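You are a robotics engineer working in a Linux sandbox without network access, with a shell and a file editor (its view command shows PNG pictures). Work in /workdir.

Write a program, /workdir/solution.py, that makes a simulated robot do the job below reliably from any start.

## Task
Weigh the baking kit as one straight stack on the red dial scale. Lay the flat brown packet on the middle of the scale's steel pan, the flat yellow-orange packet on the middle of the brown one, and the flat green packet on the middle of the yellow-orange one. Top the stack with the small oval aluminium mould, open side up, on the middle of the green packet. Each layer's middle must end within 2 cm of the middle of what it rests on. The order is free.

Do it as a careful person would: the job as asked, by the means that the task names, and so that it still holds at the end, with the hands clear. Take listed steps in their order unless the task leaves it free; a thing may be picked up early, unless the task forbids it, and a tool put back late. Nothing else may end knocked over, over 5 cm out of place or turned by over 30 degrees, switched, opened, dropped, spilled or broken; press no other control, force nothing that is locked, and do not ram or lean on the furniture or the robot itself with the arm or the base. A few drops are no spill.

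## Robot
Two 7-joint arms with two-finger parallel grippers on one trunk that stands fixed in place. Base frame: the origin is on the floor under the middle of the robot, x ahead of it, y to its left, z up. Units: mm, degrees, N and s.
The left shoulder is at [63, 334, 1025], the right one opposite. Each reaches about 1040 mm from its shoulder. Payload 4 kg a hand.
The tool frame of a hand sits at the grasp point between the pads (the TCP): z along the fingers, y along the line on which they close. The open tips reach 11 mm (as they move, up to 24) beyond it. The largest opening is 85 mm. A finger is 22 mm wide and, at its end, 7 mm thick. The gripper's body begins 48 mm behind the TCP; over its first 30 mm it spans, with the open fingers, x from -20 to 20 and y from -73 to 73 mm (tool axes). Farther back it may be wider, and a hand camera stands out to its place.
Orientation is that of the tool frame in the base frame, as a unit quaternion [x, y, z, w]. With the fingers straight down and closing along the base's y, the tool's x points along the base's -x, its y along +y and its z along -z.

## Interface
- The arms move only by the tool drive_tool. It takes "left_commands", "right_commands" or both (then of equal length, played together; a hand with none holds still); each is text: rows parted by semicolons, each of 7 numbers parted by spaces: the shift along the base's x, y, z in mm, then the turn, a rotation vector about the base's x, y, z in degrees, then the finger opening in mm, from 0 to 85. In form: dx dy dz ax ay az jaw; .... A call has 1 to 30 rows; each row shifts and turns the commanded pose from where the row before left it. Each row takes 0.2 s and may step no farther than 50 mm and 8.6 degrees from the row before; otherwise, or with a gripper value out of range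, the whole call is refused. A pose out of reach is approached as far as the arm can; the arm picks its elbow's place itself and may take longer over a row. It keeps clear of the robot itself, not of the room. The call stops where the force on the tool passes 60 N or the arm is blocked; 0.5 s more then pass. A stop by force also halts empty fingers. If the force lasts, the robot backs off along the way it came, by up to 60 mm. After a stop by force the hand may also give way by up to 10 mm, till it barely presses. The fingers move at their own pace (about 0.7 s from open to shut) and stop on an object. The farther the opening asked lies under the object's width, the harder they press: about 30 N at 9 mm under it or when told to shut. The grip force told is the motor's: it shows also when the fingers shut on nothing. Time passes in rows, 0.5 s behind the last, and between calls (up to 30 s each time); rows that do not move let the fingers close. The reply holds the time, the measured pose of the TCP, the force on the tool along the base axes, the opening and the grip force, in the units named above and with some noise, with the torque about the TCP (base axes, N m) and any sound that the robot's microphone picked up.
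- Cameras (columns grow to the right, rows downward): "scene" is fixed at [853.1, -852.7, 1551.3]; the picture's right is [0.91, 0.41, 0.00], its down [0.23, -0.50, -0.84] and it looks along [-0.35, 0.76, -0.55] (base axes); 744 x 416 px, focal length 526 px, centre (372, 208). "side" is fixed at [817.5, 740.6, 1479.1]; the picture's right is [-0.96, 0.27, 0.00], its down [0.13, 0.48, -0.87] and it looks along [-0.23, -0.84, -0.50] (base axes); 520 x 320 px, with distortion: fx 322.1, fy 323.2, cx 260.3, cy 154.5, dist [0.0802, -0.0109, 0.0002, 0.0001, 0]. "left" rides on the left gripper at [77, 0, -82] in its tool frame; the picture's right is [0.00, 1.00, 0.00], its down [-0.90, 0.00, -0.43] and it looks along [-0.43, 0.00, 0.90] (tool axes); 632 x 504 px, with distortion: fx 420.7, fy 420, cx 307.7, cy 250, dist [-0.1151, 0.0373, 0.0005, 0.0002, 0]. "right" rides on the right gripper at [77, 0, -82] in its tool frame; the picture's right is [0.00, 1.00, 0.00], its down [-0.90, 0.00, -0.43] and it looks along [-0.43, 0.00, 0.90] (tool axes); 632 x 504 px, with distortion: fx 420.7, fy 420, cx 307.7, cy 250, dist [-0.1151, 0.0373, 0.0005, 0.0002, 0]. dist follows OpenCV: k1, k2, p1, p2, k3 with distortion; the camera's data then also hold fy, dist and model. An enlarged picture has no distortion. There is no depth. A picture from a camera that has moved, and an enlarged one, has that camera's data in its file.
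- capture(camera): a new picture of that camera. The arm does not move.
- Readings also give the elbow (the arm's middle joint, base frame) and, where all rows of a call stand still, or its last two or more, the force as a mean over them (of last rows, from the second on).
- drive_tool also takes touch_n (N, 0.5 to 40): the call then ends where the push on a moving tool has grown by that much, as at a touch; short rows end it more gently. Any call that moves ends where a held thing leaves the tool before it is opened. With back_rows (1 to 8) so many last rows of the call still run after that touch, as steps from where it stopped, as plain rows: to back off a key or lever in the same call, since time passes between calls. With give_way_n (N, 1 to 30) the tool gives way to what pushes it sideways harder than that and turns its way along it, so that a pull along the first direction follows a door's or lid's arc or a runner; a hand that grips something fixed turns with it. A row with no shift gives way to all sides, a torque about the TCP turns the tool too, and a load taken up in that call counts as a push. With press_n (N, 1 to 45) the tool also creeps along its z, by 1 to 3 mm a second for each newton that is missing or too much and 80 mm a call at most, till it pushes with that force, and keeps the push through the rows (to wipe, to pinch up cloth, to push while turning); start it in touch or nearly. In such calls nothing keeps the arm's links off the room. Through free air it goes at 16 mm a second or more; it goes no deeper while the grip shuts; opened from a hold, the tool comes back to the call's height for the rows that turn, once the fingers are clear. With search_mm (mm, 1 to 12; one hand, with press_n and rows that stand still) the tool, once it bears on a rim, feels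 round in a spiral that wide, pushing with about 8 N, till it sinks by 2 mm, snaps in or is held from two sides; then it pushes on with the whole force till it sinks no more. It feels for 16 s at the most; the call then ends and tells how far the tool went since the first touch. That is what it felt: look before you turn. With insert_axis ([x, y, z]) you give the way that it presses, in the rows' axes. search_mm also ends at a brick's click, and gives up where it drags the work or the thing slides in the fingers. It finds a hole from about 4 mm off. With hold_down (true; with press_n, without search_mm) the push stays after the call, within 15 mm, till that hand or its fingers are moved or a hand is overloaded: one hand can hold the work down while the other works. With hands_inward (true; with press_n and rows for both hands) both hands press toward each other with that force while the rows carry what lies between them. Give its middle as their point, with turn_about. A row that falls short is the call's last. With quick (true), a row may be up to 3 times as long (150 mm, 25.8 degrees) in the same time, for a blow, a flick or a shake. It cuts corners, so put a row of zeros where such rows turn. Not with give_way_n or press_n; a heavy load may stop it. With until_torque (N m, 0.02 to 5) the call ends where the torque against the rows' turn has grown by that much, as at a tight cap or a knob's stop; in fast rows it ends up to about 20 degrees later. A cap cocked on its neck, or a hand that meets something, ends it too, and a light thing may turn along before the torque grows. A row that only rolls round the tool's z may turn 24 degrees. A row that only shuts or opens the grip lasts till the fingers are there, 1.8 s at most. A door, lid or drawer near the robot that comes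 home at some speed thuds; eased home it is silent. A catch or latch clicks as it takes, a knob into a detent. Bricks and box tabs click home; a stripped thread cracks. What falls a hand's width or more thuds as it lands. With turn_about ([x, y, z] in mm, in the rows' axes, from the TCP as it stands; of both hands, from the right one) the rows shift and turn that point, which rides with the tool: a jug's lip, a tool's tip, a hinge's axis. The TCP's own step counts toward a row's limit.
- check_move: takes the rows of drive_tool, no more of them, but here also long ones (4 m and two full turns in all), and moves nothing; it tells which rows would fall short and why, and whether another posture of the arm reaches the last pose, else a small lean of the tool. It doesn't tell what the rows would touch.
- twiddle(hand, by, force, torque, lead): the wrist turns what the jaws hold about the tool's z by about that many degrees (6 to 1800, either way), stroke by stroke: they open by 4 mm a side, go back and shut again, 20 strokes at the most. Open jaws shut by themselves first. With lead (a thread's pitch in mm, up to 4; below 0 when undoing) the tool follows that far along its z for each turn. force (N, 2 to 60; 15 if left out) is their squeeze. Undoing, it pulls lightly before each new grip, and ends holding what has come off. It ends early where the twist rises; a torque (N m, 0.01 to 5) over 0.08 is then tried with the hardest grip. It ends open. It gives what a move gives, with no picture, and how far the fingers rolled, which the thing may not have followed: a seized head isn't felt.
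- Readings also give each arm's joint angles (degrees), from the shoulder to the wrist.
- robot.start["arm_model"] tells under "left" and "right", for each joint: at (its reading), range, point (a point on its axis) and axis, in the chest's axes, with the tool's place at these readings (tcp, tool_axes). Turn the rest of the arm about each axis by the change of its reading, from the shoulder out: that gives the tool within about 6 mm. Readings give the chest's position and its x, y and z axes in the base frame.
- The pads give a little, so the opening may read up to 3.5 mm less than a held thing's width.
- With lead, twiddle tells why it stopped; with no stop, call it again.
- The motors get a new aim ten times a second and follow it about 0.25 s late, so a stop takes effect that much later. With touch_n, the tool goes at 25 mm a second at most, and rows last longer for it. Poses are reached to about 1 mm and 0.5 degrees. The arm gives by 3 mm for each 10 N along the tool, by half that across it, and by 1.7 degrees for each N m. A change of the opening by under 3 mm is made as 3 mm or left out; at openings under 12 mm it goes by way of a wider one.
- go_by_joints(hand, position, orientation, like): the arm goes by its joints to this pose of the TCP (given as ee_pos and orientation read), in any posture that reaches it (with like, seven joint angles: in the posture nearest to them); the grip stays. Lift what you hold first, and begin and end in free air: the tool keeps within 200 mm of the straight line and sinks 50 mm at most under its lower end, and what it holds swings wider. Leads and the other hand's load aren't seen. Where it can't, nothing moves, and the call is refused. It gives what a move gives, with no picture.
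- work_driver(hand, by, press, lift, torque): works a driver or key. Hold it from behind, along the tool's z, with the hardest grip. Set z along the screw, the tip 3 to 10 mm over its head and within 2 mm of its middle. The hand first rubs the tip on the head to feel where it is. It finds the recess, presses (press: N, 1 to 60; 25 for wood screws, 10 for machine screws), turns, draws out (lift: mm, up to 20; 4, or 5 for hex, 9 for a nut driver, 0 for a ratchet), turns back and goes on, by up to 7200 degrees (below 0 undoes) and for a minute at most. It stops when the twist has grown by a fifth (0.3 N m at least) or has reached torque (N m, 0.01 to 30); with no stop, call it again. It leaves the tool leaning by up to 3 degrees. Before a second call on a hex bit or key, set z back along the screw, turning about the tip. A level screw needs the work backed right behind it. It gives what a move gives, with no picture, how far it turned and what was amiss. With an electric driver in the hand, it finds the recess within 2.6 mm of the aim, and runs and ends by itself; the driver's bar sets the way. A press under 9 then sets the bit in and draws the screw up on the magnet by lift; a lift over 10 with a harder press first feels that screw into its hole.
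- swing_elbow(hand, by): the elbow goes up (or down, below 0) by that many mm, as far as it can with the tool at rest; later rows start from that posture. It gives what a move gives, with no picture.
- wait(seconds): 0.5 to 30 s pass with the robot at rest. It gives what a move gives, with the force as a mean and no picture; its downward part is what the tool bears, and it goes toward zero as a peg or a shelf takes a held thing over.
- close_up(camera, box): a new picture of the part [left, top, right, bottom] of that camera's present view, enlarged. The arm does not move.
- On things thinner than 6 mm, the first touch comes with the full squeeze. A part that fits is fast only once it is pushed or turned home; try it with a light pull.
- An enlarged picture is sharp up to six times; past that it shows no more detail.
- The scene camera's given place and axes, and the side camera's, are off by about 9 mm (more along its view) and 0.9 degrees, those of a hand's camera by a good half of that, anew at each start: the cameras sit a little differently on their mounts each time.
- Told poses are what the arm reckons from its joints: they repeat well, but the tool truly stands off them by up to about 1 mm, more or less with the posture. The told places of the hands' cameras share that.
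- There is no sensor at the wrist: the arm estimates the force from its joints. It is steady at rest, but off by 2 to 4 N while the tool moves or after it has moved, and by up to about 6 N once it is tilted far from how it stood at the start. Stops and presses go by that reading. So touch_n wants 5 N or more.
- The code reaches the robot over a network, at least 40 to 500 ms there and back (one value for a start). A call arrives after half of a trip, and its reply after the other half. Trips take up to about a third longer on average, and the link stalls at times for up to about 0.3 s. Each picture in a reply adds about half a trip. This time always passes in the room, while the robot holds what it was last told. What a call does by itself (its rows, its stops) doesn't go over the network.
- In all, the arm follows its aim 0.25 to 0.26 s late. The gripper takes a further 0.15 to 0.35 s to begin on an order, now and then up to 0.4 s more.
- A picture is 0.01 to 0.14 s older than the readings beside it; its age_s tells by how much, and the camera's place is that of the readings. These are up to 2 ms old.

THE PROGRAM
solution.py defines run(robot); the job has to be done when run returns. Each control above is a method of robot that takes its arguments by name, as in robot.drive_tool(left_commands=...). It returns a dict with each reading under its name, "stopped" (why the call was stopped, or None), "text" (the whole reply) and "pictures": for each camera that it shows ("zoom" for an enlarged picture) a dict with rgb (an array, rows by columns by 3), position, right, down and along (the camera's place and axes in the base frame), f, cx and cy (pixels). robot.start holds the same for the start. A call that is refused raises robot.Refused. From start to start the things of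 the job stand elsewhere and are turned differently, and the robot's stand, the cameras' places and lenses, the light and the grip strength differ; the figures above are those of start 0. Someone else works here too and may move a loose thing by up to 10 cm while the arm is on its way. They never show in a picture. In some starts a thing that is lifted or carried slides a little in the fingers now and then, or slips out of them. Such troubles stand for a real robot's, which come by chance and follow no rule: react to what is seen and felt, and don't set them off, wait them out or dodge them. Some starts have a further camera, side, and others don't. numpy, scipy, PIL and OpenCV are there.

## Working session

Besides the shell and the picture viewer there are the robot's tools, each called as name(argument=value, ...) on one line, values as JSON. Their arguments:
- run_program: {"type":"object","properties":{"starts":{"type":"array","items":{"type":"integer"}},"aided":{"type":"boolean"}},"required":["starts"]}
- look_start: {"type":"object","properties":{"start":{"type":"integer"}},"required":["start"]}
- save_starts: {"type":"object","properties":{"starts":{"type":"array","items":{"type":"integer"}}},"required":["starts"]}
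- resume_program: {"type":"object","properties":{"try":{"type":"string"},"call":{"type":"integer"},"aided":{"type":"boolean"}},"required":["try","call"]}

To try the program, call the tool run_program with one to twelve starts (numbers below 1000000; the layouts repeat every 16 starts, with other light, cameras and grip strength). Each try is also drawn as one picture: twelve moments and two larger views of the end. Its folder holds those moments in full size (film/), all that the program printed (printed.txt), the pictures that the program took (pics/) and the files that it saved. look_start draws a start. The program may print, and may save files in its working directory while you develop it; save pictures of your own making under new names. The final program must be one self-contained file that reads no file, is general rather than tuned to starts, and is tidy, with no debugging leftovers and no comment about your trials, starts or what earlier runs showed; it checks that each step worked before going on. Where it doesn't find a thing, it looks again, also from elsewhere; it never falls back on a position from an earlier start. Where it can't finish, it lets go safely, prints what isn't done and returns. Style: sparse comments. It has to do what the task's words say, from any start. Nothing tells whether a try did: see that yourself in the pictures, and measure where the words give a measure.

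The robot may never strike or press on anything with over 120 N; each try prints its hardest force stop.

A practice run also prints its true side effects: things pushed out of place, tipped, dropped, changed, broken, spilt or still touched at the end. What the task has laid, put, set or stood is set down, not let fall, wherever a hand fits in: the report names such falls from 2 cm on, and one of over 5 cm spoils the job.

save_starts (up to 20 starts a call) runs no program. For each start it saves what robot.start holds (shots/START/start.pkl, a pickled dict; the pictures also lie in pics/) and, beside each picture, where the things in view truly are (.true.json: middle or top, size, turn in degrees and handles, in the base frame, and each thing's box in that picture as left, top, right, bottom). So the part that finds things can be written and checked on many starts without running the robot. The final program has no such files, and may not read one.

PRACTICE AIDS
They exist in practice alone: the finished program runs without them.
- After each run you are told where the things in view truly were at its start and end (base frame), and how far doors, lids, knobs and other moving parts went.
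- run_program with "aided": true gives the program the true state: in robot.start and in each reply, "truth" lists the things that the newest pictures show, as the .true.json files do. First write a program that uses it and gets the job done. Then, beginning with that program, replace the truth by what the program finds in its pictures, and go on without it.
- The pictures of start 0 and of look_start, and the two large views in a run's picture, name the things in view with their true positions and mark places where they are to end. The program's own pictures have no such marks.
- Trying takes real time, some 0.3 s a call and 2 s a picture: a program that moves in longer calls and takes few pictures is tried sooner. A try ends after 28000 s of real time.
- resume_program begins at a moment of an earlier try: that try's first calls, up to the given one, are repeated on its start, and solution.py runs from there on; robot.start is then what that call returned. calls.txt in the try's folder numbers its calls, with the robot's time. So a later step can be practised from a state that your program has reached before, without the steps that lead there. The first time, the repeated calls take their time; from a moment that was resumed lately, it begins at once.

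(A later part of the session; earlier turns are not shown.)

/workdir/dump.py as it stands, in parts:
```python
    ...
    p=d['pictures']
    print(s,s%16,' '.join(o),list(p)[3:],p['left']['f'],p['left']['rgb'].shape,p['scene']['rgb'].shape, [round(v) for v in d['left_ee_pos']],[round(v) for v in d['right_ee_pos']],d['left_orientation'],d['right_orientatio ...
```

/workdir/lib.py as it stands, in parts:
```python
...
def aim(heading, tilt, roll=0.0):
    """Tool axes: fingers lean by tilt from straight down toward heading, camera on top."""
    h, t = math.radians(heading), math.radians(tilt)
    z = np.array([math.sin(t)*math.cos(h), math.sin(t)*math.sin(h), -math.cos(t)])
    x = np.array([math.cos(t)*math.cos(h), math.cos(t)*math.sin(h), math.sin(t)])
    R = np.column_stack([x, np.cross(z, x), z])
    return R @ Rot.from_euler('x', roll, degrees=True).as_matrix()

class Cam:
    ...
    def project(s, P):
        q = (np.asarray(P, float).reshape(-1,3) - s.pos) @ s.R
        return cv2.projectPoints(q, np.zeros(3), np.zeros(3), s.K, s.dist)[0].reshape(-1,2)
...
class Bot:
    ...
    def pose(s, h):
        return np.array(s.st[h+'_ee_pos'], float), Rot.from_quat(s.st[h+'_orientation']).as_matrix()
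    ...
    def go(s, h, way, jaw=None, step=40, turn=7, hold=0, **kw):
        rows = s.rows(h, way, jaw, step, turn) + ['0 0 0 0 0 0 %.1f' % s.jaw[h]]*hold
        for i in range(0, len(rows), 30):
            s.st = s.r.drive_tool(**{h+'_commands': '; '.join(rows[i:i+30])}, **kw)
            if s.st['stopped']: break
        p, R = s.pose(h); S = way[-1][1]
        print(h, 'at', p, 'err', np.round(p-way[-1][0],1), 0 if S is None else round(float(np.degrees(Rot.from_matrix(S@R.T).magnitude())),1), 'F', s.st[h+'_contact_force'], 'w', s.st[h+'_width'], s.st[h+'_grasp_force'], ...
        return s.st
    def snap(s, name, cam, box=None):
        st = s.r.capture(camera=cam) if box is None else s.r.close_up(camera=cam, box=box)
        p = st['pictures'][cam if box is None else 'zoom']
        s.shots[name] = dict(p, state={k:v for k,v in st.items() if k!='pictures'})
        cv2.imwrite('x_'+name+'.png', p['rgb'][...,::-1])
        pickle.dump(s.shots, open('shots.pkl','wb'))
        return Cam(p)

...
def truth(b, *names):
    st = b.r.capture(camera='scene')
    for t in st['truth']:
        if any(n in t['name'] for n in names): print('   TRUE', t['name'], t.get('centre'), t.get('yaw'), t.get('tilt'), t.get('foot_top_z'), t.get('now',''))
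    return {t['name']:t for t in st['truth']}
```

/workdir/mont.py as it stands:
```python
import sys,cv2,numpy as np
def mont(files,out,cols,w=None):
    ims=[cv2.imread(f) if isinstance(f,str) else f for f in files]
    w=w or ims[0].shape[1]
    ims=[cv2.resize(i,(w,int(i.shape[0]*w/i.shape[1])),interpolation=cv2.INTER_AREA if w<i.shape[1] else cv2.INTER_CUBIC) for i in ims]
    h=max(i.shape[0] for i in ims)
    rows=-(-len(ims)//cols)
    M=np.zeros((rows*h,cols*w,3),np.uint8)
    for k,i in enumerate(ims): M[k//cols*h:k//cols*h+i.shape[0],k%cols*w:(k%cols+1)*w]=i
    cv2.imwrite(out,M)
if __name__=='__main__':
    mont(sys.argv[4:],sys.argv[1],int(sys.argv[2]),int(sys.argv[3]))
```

View /workdir/v/a.png

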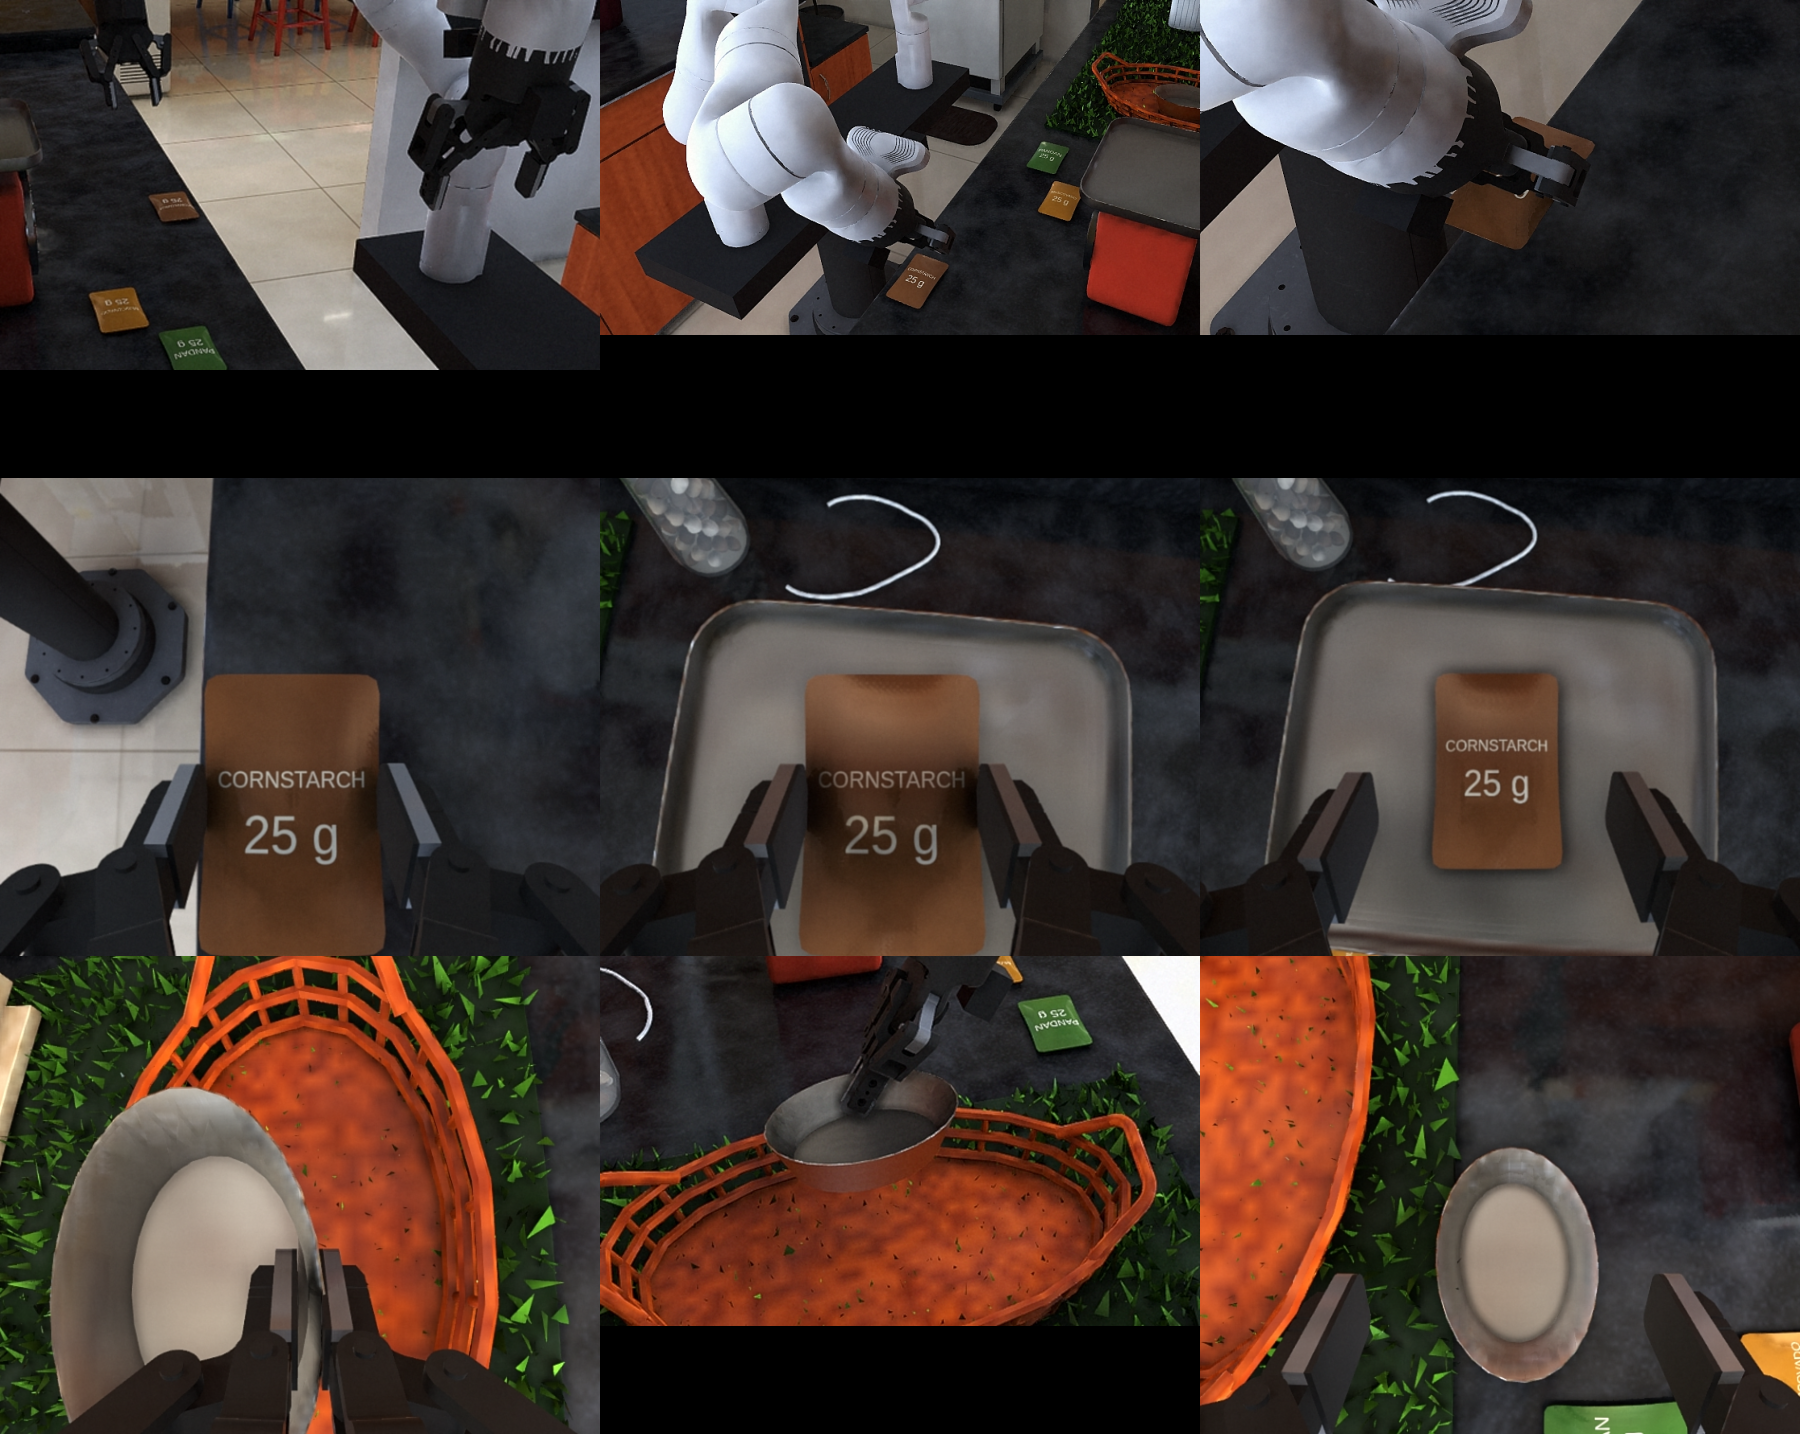

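```bash
cd /workdir; cat > solution.py <<'E'
import sys; sys.path.insert(0,'/workdir')
from lib import *
def run(robot):
    b=Bot(robot); R='right'; L='left'
    b.go(R,[((420,-330,1260),aim(90,10)),((520,-250,1130),aim(0,0))],jaw=70)
    b.go(L,[((420,250,1200),aim(-90,10)),((520,150,1200),aim(-90,110))])
    b.snap('l0',L)
    b.go(R,[((520,-250,1130),aim(90,0))]); b.snap('l1',L)
    b.go(R,[((520,-250,1130),aim(90,0))],jaw=20); b.snap('l2',L)
    b.go(L,[((420,300,1200),aim(-90,10)),((450,400,1200),aim(0,30))])
    for rows in ('100 0 0 0 0 0 30; 300 0 0 0 0 0 30; 0 0 -100 0 0 0 30','0 0 0 0 0 -90 30; 0 0 0 0 -30 0 30'):
        r=robot.check_move(right_commands=rows); print({k:v for k,v in r.items() if k not in b.st or k in('text','stopped')})
    q=Rot.from_matrix(aim(0,30)).as_quat()
    b.st=robot.go_by_joints(hand=R,position=[630,-139,1000],orientation=list(q),like=[20,20,0,100,0,30,0]); print(b.st['text'][:60], b.pose(R)[0], b.st['right_joint angles'])
    b.go(R,[((646,-139,930),aim(0,30))],step=15,jaw=30)
    b.go(R,[((646,-139,905),aim(0,30))],step=2,touch_n=6)
    truth(b,'musc')
    p,_=b.pose(R)
    b.go(R,[(p,None)],press_n=6,hold=3)
    p,_=b.pose(R)
    b.go(R,[(p+(-60,-60,0),aim(0,30))],step=8,press_n=6)
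    truth(b,'musc')
    p,_=b.pose(R)
    b.go(R,[(p,aim(45,30))],turn=4,press_n=6)
    truth(b,'musc')
    p,_=b.pose(R)
    b.go(R,[(p+(60,-60,0),aim(45,30))],step=8,press_n=6)
    truth(b,'musc')
    p,_=b.pose(R)
    b.go(R,[(p+(0,0,60),None)])
    truth(b,'musc')
    # hook
    b.go(R,[((640,-32,960),aim(0,30))],jaw=40)
    b.go(R,[((640,-32,890),aim(0,30))],step=3,touch_n=6)
    p,_=b.pose(R)
    b.go(R,[(p+(0,0,2),None),(p+(-90,0,2),None)],step=8)
    truth(b,'pandan')
    b.go(R,[(p+(-70,0,2),None),(p+(-70,0,60),None)],step=15)
    # misaligned grip
    b.go(R,[((560,-395,1000),aim(68,40)),((512,-400,950),aim(68,40))],jaw=85)
    b.go(R,[((512,-400,904),aim(68,40))],step=10)
    truth(b,'corn')
    b.go(R,[((512,-400,904),aim(68,40))],jaw=48)
    truth(b,'corn')
    b.go(R,[((540,-400,950),aim(68,40))],step=10)
    truth(b,'corn'); b.snap('r0',R)
    b.go(R,[((600,-400,890),aim(68,40))],step=3,touch_n=6)
    b.go(R,[(b.pose(R)[0],None)],jaw=70)
    b.go(R,[((600,-400,1000),aim(68,40))])
    truth(b,'corn')
E
```

```text
(no output)
```

run_program(starts=[16], aided=true)

```text
start 16: the program ran to its end; ended at 75 s after 40 calls; force stops 0; side effects: none; picture: runs/006_start16/film.png
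truly, at the start (base frame, mm): cornstarch packet middle [514.0, -395.0, 886.0], turned 0.0 degrees; dial scale pan top [810.0, -250.0, 1080.0], turned -90.0 degrees; muscovado packet middle [652.0, -139.0, 886.0], turned 0.0 degrees; pandan packet middle [588.0, -32.0, 886.0], turned 0.0 degrees; llanera mould middle [801.0, 230.0, 916.0], turned 0.0 degrees
truly, at the end (base frame, mm): cornstarch packet middle [587.0, -394.0, 886.0], turned -7.0 degrees; dial scale pan top [810.0, -250.0, 1080.0], turned -90.0 degrees; muscovado packet middle [649.0, -259.0, 886.0], turned 11.0 degrees; pandan packet middle [519.0, -32.0, 886.0], turned 0.0 degrees; llanera mould middle [801.0, 230.0, 916.0], turned 0.0 degrees; dial scale middle [807.0, -250.0, 962.0], turned -90.0 degrees; scale pan middle [810.0, -250.0, 1081.0], slid to -0.0 (shut -3.0, open 24.0)
truly, parts that move: scale pan slides from -3 (shut) to 24 (open) mm: -0 at the start, -0 to -0 on the way, -0 at the end
op None pics []
right at [640.5 -32.8 905.4] err [ 0.5 -0.8 15.4] 0.3 F [0.0, -0.2, -0.2] w 40.0 0.0 q [54.6, 41.3, 33.5, 87.7, -10.9, 30.0, -24.8] elbow [228.0, -105.2, 1339.0] stop stopped in row 22 (right hand): the force on the tool changed by as much as was asked; the commanded pose now lies on the row's line, as far along as the tool got pics []
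right at [550.4 -32.  907.8] err [-0.1  0.8  0.4] 0 F [1.1, -0.1, -1.4] w 40.0 0.0 q [67.8, 34.7, 39.7, 102.5, -7.7, 24.7, -31.9] elbow [157.9, -108.0, 1368.1] stop None pics []
   TRUE pandan packet [519.0, -32.0, 886.0] 0.0 0 [880.0, 892.0] 
right at [570.2 -32.9 965.3] err [-0.3 -0.1 -0.1] 0 F [-0.1, -0.1, -3.5] w 40.0 0.0 q [66.2, 31.3, 40.5, 94.9, -5.6, 34.7, -30.6] elbow [156.0, -130.2, 1382.1] stop None pics []
right at [ 512.  -399.4  950. ] err [0.  0.6 0. ] 0.3 F [0.1, -0.9, -2.0] w 85.1 0.1 q [-66.8, 42.0, -53.3, 98.4, -9.7, 53.4, 95.6] elbow [161.8, -588.0, 1340.9] stop None pics []
right at [ 512.4 -400.2  903.4] err [ 0.4 -0.2 -0.6] 0.3 F [-0.7, 0.6, -0.8] w 85.1 0.0 q [-65.3, 46.5, -51.1, 100.9, -7.7, 47.6, 97.5] elbow [179.1, -606.9, 1318.0] stop None pics []
   TRUE cornstarch packet [514.0, -395.0, 886.0] 0.0 0 [880.0, 892.0] 
right at [ 512.7 -399.3  905.9] err [0.7 0.7 1.9] 0.2 F [-0.1, -0.3, 1.9] w 61.6 34.9 q [-65.2, 46.4, -51.2, 100.5, -7.6, 48.2, 97.5] elbow [178.9, -607.1, 1319.2] stop None pics []
   TRUE cornstarch packet [514.0, -394.0, 886.0] -5.0 0 [880.0, 892.0] 
right at [ 539.4 -400.6  948.4] err [-0.6 -0.6 -1.6] 0.6 F [-0.2, 0.2, -2.8] w 61.1 35.1 q [-62.2, 43.9, -51.3, 93.1, -8.3, 55.2, 93.4] elbow [188.1, -587.8, 1330.9] stop None pics []
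   TRUE cornstarch packet [541.0, -394.0, 928.0] -5.0 0 [922.0, 935.0] 
right at [ 586.4 -400.5  906.2] err [-13.6  -0.5  16.2] 0.3 F [0.1, 1.0, 2.0] w 60.8 35.2 q [-55.9, 51.0, -48.0, 87.4, -6.1, 52.4, 92.7] elbow [236.0, -602.0, 1293.0] stop stopped in row 25 (right hand): the force on the tool changed by as much as was asked; the commanded pose now lies on the row's line, as far along as the tool got pics []
right at [ 585.5 -400.6  904. ] err [-0.9 -0.1 -2.2] 0 F [-0.3, 1.1, -1.1] w 70.4 0.0 q [-56.0, 51.1, -47.9, 87.6, -6.1, 52.2, 92.8] elbow [235.0, -603.0, 1292.8] stop None pics []
right at [ 599.9 -400.  1001.2] err [-0.1  0.   1.2] 0.2 F [-2.2, 0.1, -0.7] w 70.4 0.1 q [-54.4, 44.7, -49.6, 77.6, -8.0, 65.1, 87.2] elbow [223.9, -571.8, 1327.2] stop None pics []
   TRUE cornstarch packet [587.0, -394.0, 886.0] -7.0 0 [880.0, 892.0]
```

```bash
cd /workdir/runs/006_start16; sed -e 's/ pics \[\]//; s/stopped in row.*/TOUCH/' printed.txt | cut -c1-900 | head -25 ; cd /workdir; cat > m2.py <<'E'
from lib import *
from mont import mont
S=pickle.load(open('runs/006_start16/shots.pkl','rb'))
out=[]
for n,ax in (('l0',0),('l1',1),('l2',1)):
    c=Cam(S[n]); st=S[n]['state']; p=np.array(st['right_ee_pos']); R=Rot.from_quat(st['right_orientation']).as_matrix()
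    u=np.arange(-130,130,.5); v=np.arange(-380,40,.5); U,V=np.meshgrid(u,v)
    P=p+U[...,None]*R[:,ax]+V[...,None]*R[:,2]
    uv=c.project(P).reshape(*U.shape,2).astype(np.float32)
    im=cv2.remap(c.rgb,uv[...,0],uv[...,1],cv2.INTER_CUBIC)[...,::-1]
    im=(255*(im/255.)**.6).astype(np.uint8).copy()
    for a in range(-100,101,50): cv2.line(im,(int((a+130)*2),0),(int((a+130)*2),840),(0,255,255),1); cv2.putText(im,str(a),(int((a+130)*2),830),0,.5,(0,0,255))
    for a in range(-350,1,50): cv2.line(im,(0,int((a+380)*2)),(520,int((a+380)*2)),(0,255,255),1); cv2.putText(im,str(a),(0,int((a+380)*2)),0,.5,(0,0,255))
    out.append(im)
mont(out,'v/a.png',3)
E
python3 m2.py
```

```text
right at [ 520.3 -249.  1129.5] err [ 0.3  1.  -0.5] 0.3 F [-0.1, -0.4, -0.7] w 70.4 0.2 q [-11.2, 25.3, -37.0, 63.6, 15.0, 95.4, -21.8] elbow [231.8, -371.0, 1406.9] stop None
left at [ 521.3  149.8 1200.2] err [ 1.3 -0.2  0.2] 0.2 F [-4.1, 0.7, -1.7] w 85.1 0.1 q [-21.6, 42.3, -12.3, 99.7, -88.2, 106.7, 138.4] elbow [321.0, 439.0, 1337.1] stop None
right at [ 520.9 -251.1 1130.1] err [ 0.9 -1.1  0.1] 0.2 F [-0.9, 0.2, -1.7] w 70.4 0.1 q [-20.0, 30.4, -57.5, 63.1, 25.6, 98.4, 60.5] elbow [253.0, -409.1, 1390.0] stop None
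right at [ 519.6 -249.4 1129.9] err [-0.4  0.6 -0.1] 0.2 F [0.2, 0.3, -1.2] w 20.0 0.0 q [-19.8, 30.3, -57.4, 63.3, 25.5, 98.3, 60.3] elbow [253.0, -408.2, 1391.1] stop None
left at [ 448.6  399.7 1201.2] err [-1.4 -0.3  1.2] 0.4 F [-2.9, -0.3, -1.6] w 85.1 0.0 q [-19.9, -9.5, -2.6, 94.2, -9.5, 66.6, 18.9] elbow [-7.8, 311.0, 1440.0] stop None
{'stopped': None, 'text': 'right hand would fall short: row 2, 3 (row 2: joint 6 at its end (1 is at the shoulder); short by 264.0 mm and 0.0 degrees; no clear posture reaches the last pose from here)', 'right hand would fall short': 'row 2, 3 (row 2: joint 6 at its end (1 is at the shoulder); short by 264.0 mm and 0.0 degrees; no clear posture reaches the last pose from here)'}
{'stopped': None, 'text': 'every row is in reach', 'every row is in reach': ''}
clock: 28.6
left_ee_pos: [448.6, 399.6, 1201.3]
left_orienta [ 630.2 -138.8 1000. ] [37.9, 25.2, 19.3, 91.9, 5.0, 36.6, -25.7]
right at [ 646.2 -139.1  930. ] err [ 0.2 -0.1  0. ] 0.4 F [-0.5, 0.6, -1.8] w 30.1 0.0 q [35.2, 31.6, 17.6, 95.8, 3.5, 25.6, -24.9] elbow [245.0, -207.0, 1382.1] stop None
right at [ 646.1 -139.3  918.5] err [ 0.1 -0.3 13.5] 0.4 F [0.8, -0.2, -0.5] w 30.1 0.2 q [35.1, 32.6, 17.6, 96.6, 3.4, 23.9, -25.1] elbow [250.0, -203.0, 1377.9] stop TOUCH
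   TRUE muscovado packet [652.0, -139.0, 886.0] 0.0 0 [880.0, 892.0] 
right at [ 649.1 -138.7  918.3] err [ 3.   0.6 -0.2] 0 F [-3.5, 0.4, 4.6] w 30.1 0.8 q [35.1, 32.9, 17.7, 96.3, 3.4, 23.7, -25.1] elbow [250.9, -202.1, 1377.1] stop None
right at [ 600.  -193.7  918.2] err [10.9  5.  -0.1] 1.8 F [5.8, 3.6, 15.3] w 30.7 2.6 q [32.7, 25.7, 18.3, 110.7, 5.1, 14.2, -22.7] elbow [218.2, -234.9, 1403.1] stop None
   TRUE muscovado packet [607.0, -193.0, 886.0] 0.0 0 [880.0, 892.0] 
right at [ 592.9 -198.7  918.1] err [-7.1 -5.  -0.1] 1.6 F [0.5, 0.4, 10.3] w 30.4 0.6 q [-20.8, 32.1, -36.0, 104.3, 4.2, 24.6, 33.8] elbow [264.2, -413.8, 1383.0] stop None
   TRUE muscovado packet [594.0, -200.0, 886.0] 11.0 0 [880.0, 892.0] 
right at [ 650.7 -259.3  918.7] err [-2.2 -0.6  0.6] 0.7 F [-3.8, 2.1, 8.3] w 30.4 0.3 q [-28.0, 39.8, -38.5, 91.9, 4.9, 33.6, 42.6] elbow [292.0, -460.9, 1351.0] stop None
   TRUE muscovado packet [649.0, -258.0, 886.0] 12.0 0 [880.0, 892.0] 
right at [ 649.9 -261.5  972.3] err [-0.8 -2.2 -6.4] 0 F [1.6, 1.5, -2.6] w 30.1 0.0 q [-28.7, 35.7, -39.8, 87.3, 3.2, 42.1, 41.9] elbow [269.0, -452.0, 1368.8] stop None
   TRUE muscovado packet [649.0, -259.0, 886.0] 11.0 0 [880.0, 892.0] 
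right at [640.3 -33.  959.6] err [ 0.3 -1.  -0.4] 0.4 F [-0.2, -0.1, -0.7] w 40.0 0.1 q [55.5, 37.3, 35.4, 83.8, -9.6, 37.5, -24.5] elbow [211.8, -120.9, 1357.0] stop None
right at [640.5 -32.8 905.4] err [ 0.5 -0.8 15.4] 0.3 F [0.0, -0.2, -0.2] w 40.0 0.0 q [54.6, 41.3, 33.5, 87.7, -10.9, 30.0, -24.8] elbow [228.0, -105.2, 1339.0] stop TOUCH
right at [550.4 -32.  907.8] err [-0.1  0.8  0.4] 0 F [1.1, -0.1, -1.4] w 40.0 0.0 q [67.8, 34.7, 39.7, 102.5, -7.7, 24.7, -31.9] elbow [157.9, -108.0, 1368.1] stop NoneTraceback (most recent call last):
  File "/workdir/m2.py", line 6, in <module>
    c=Cam(S[n]); st=S[n]['state']; p=np.array(st['right_ee_pos']); R=Rot.from_quat(st['right_orientation']).as_matrix()
                                              ~~^^^^^^^^^^^^^^^^
KeyError: 'right_ee_pos'
```

View /workdir/v/a.png

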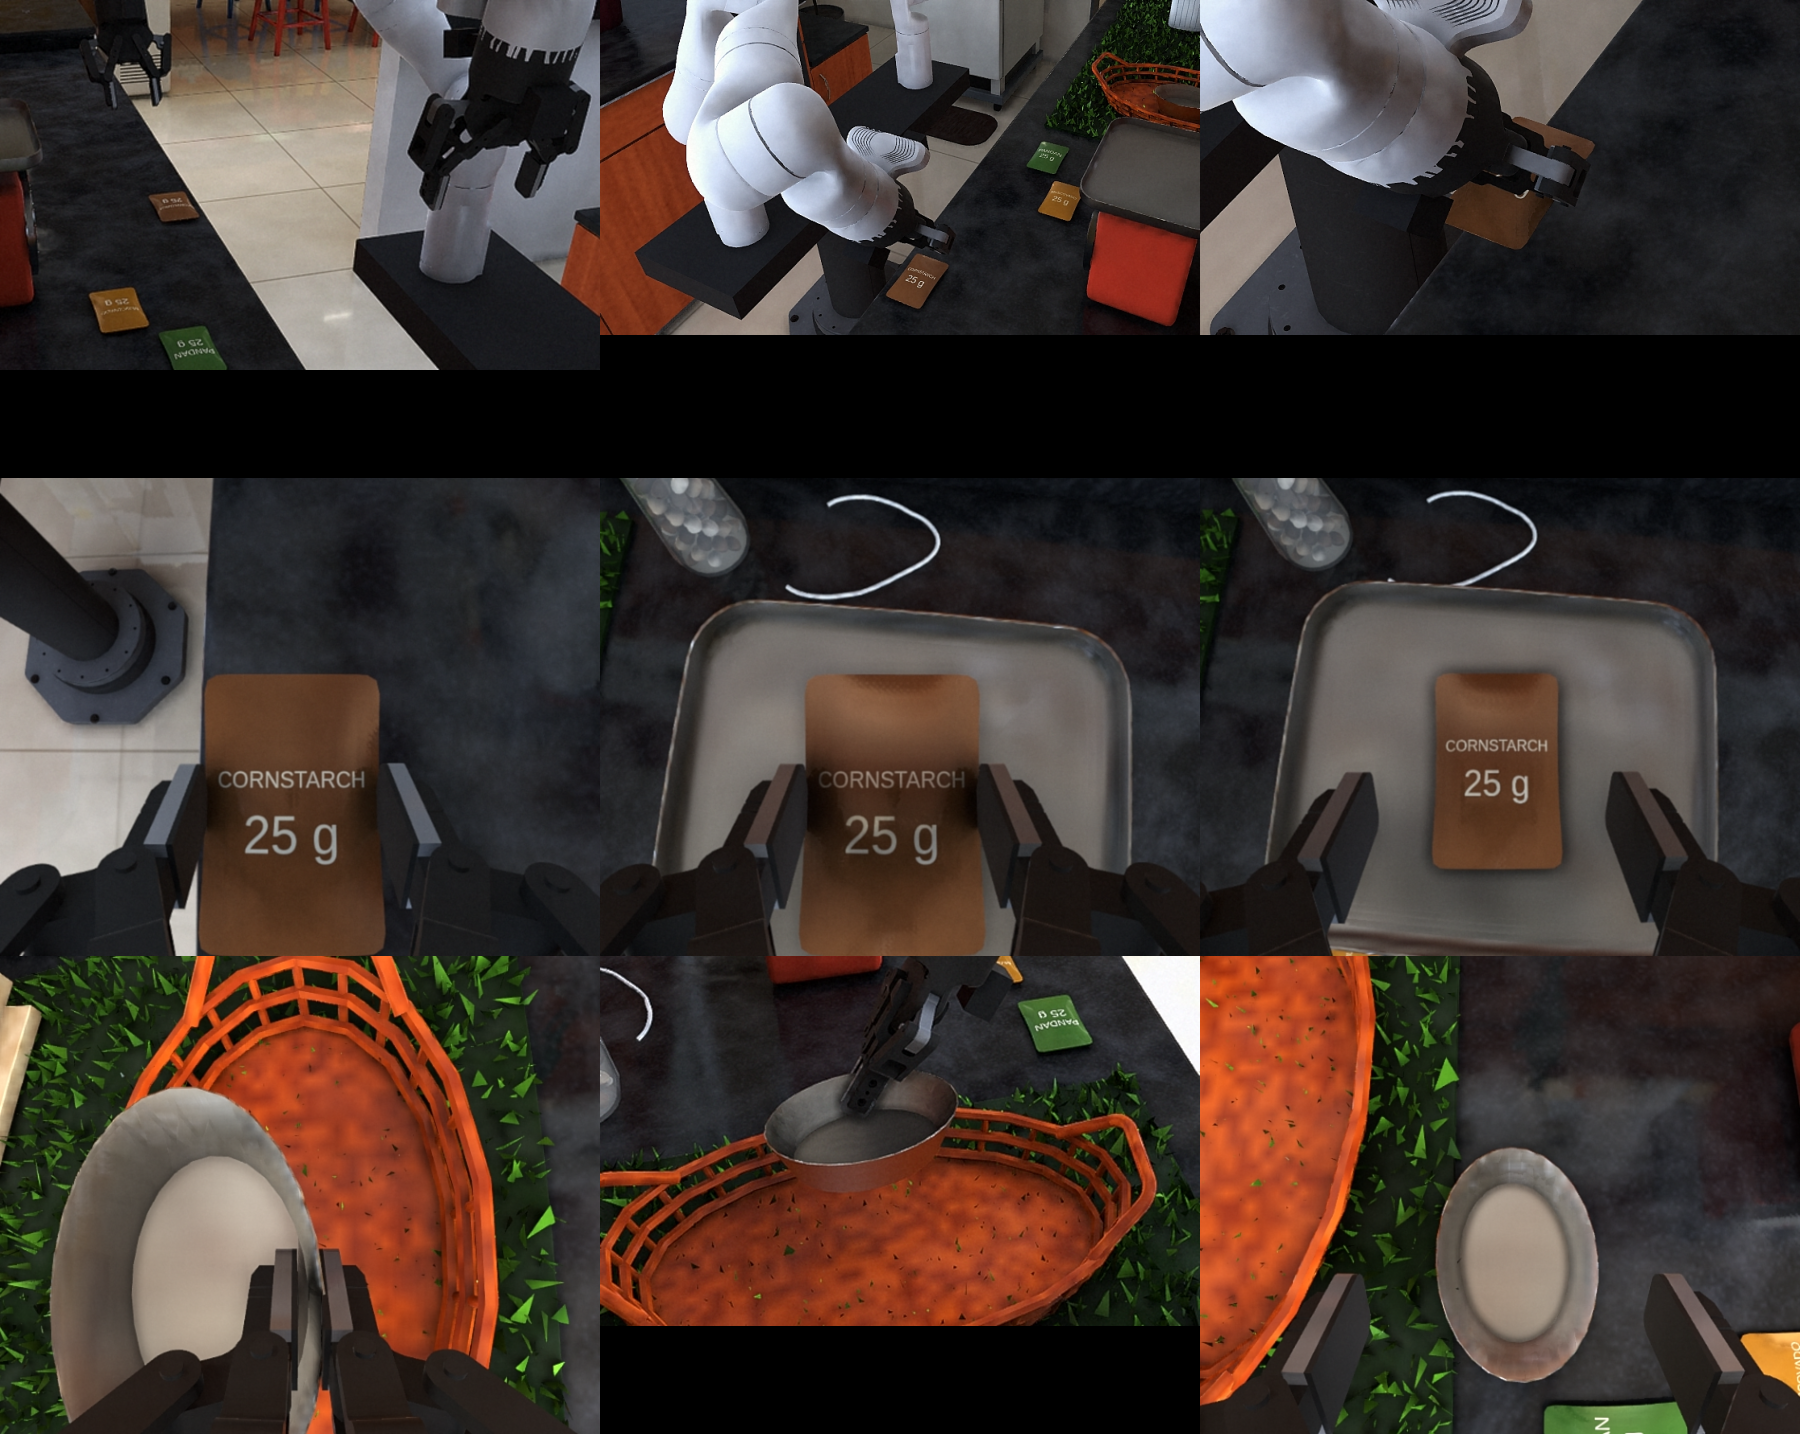

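```bash
cd /workdir; sed -i "s/st=S\[n\]\['state'\]; p=.*/p=np.array([520.3,-250,1130]); R=aim(90*ax,0)/" m2.py; python3 m2.py && echo ok
```

```text
ok
```

View /workdir/v/a.png

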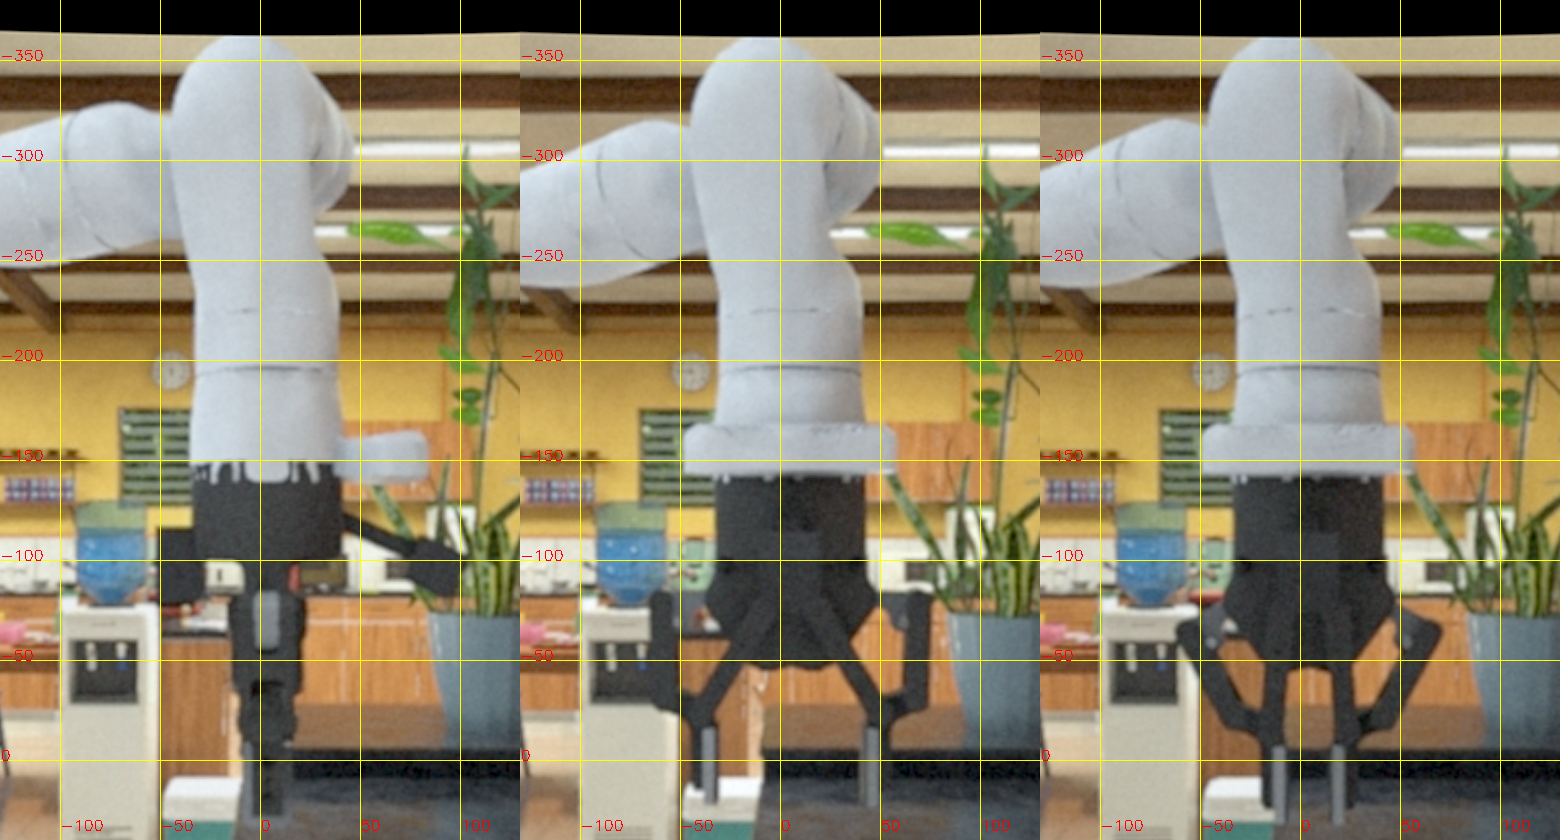

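```bash
cd /workdir; cat > solution.py <<'E'
import sys; sys.path.insert(0,'/workdir')
from lib import *
def run(robot):
    b=Bot(robot)
    T={t['name']:t for t in robot.start['truth']}
    def gj(h,p,hd,t):
        b.st=robot.go_by_joints(hand=h,position=list(p),orientation=list(Rot.from_matrix(aim(hd,t)).as_quat()),like=[0,20,0,90,0,50,0])
        print(h,b.pose(h)[0],b.st[h+'_joint angles'],b.st['stopped'])
    gj('left',(470,480,1270),-35,45); robot.capture(camera='left')
    gj('right',(470,-520,1270),35,45); robot.capture(camera='right')
    for h,s in (('right',-1),('left',1)):
        for p,hd,t in (((560,s*330,1280),0,50),((540,s*60,1240),s*40,55),((640,s*150,1270),-s*30,25)):
            b.go(h,[(p,aim(hd,t))]); robot.capture(camera=h)
        b.go(h,[((470,s*500,1270),aim(0,40))])
    for n in ('cornstarch packet','pandan packet'):
        c=T[n]['centre']
        h='right' if c[1]<0 else 'left'; s=1 if h=='left' else -1
        x=min(c[0]-30,640)
        b.go(h,[((x,c[1],1200),aim(0,30)),((x,c[1],1030),aim(0,30))]); robot.capture(camera=h)
        b.go(h,[((x,c[1],1200),aim(0,30)),((470,s*500,1270),aim(0,40))])
    c=T['llanera mould']['centre']
    b.go('left',[((c[0]-20,c[1]-20,1200),aim(0,35)),((c[0]-10,c[1]-20,1030),aim(0,35))]); robot.capture(camera='left')
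    b.go('left',[((470,500,1270),aim(0,40))])
    c=T['dial scale pan']['top']
    b.go('right',[((c[0]-60,c[1],1250),aim(0,42))]); robot.capture(camera='right')
    b.go('right',[((470,-500,1270),aim(0,40))])
E
```

```text
(no output)
```

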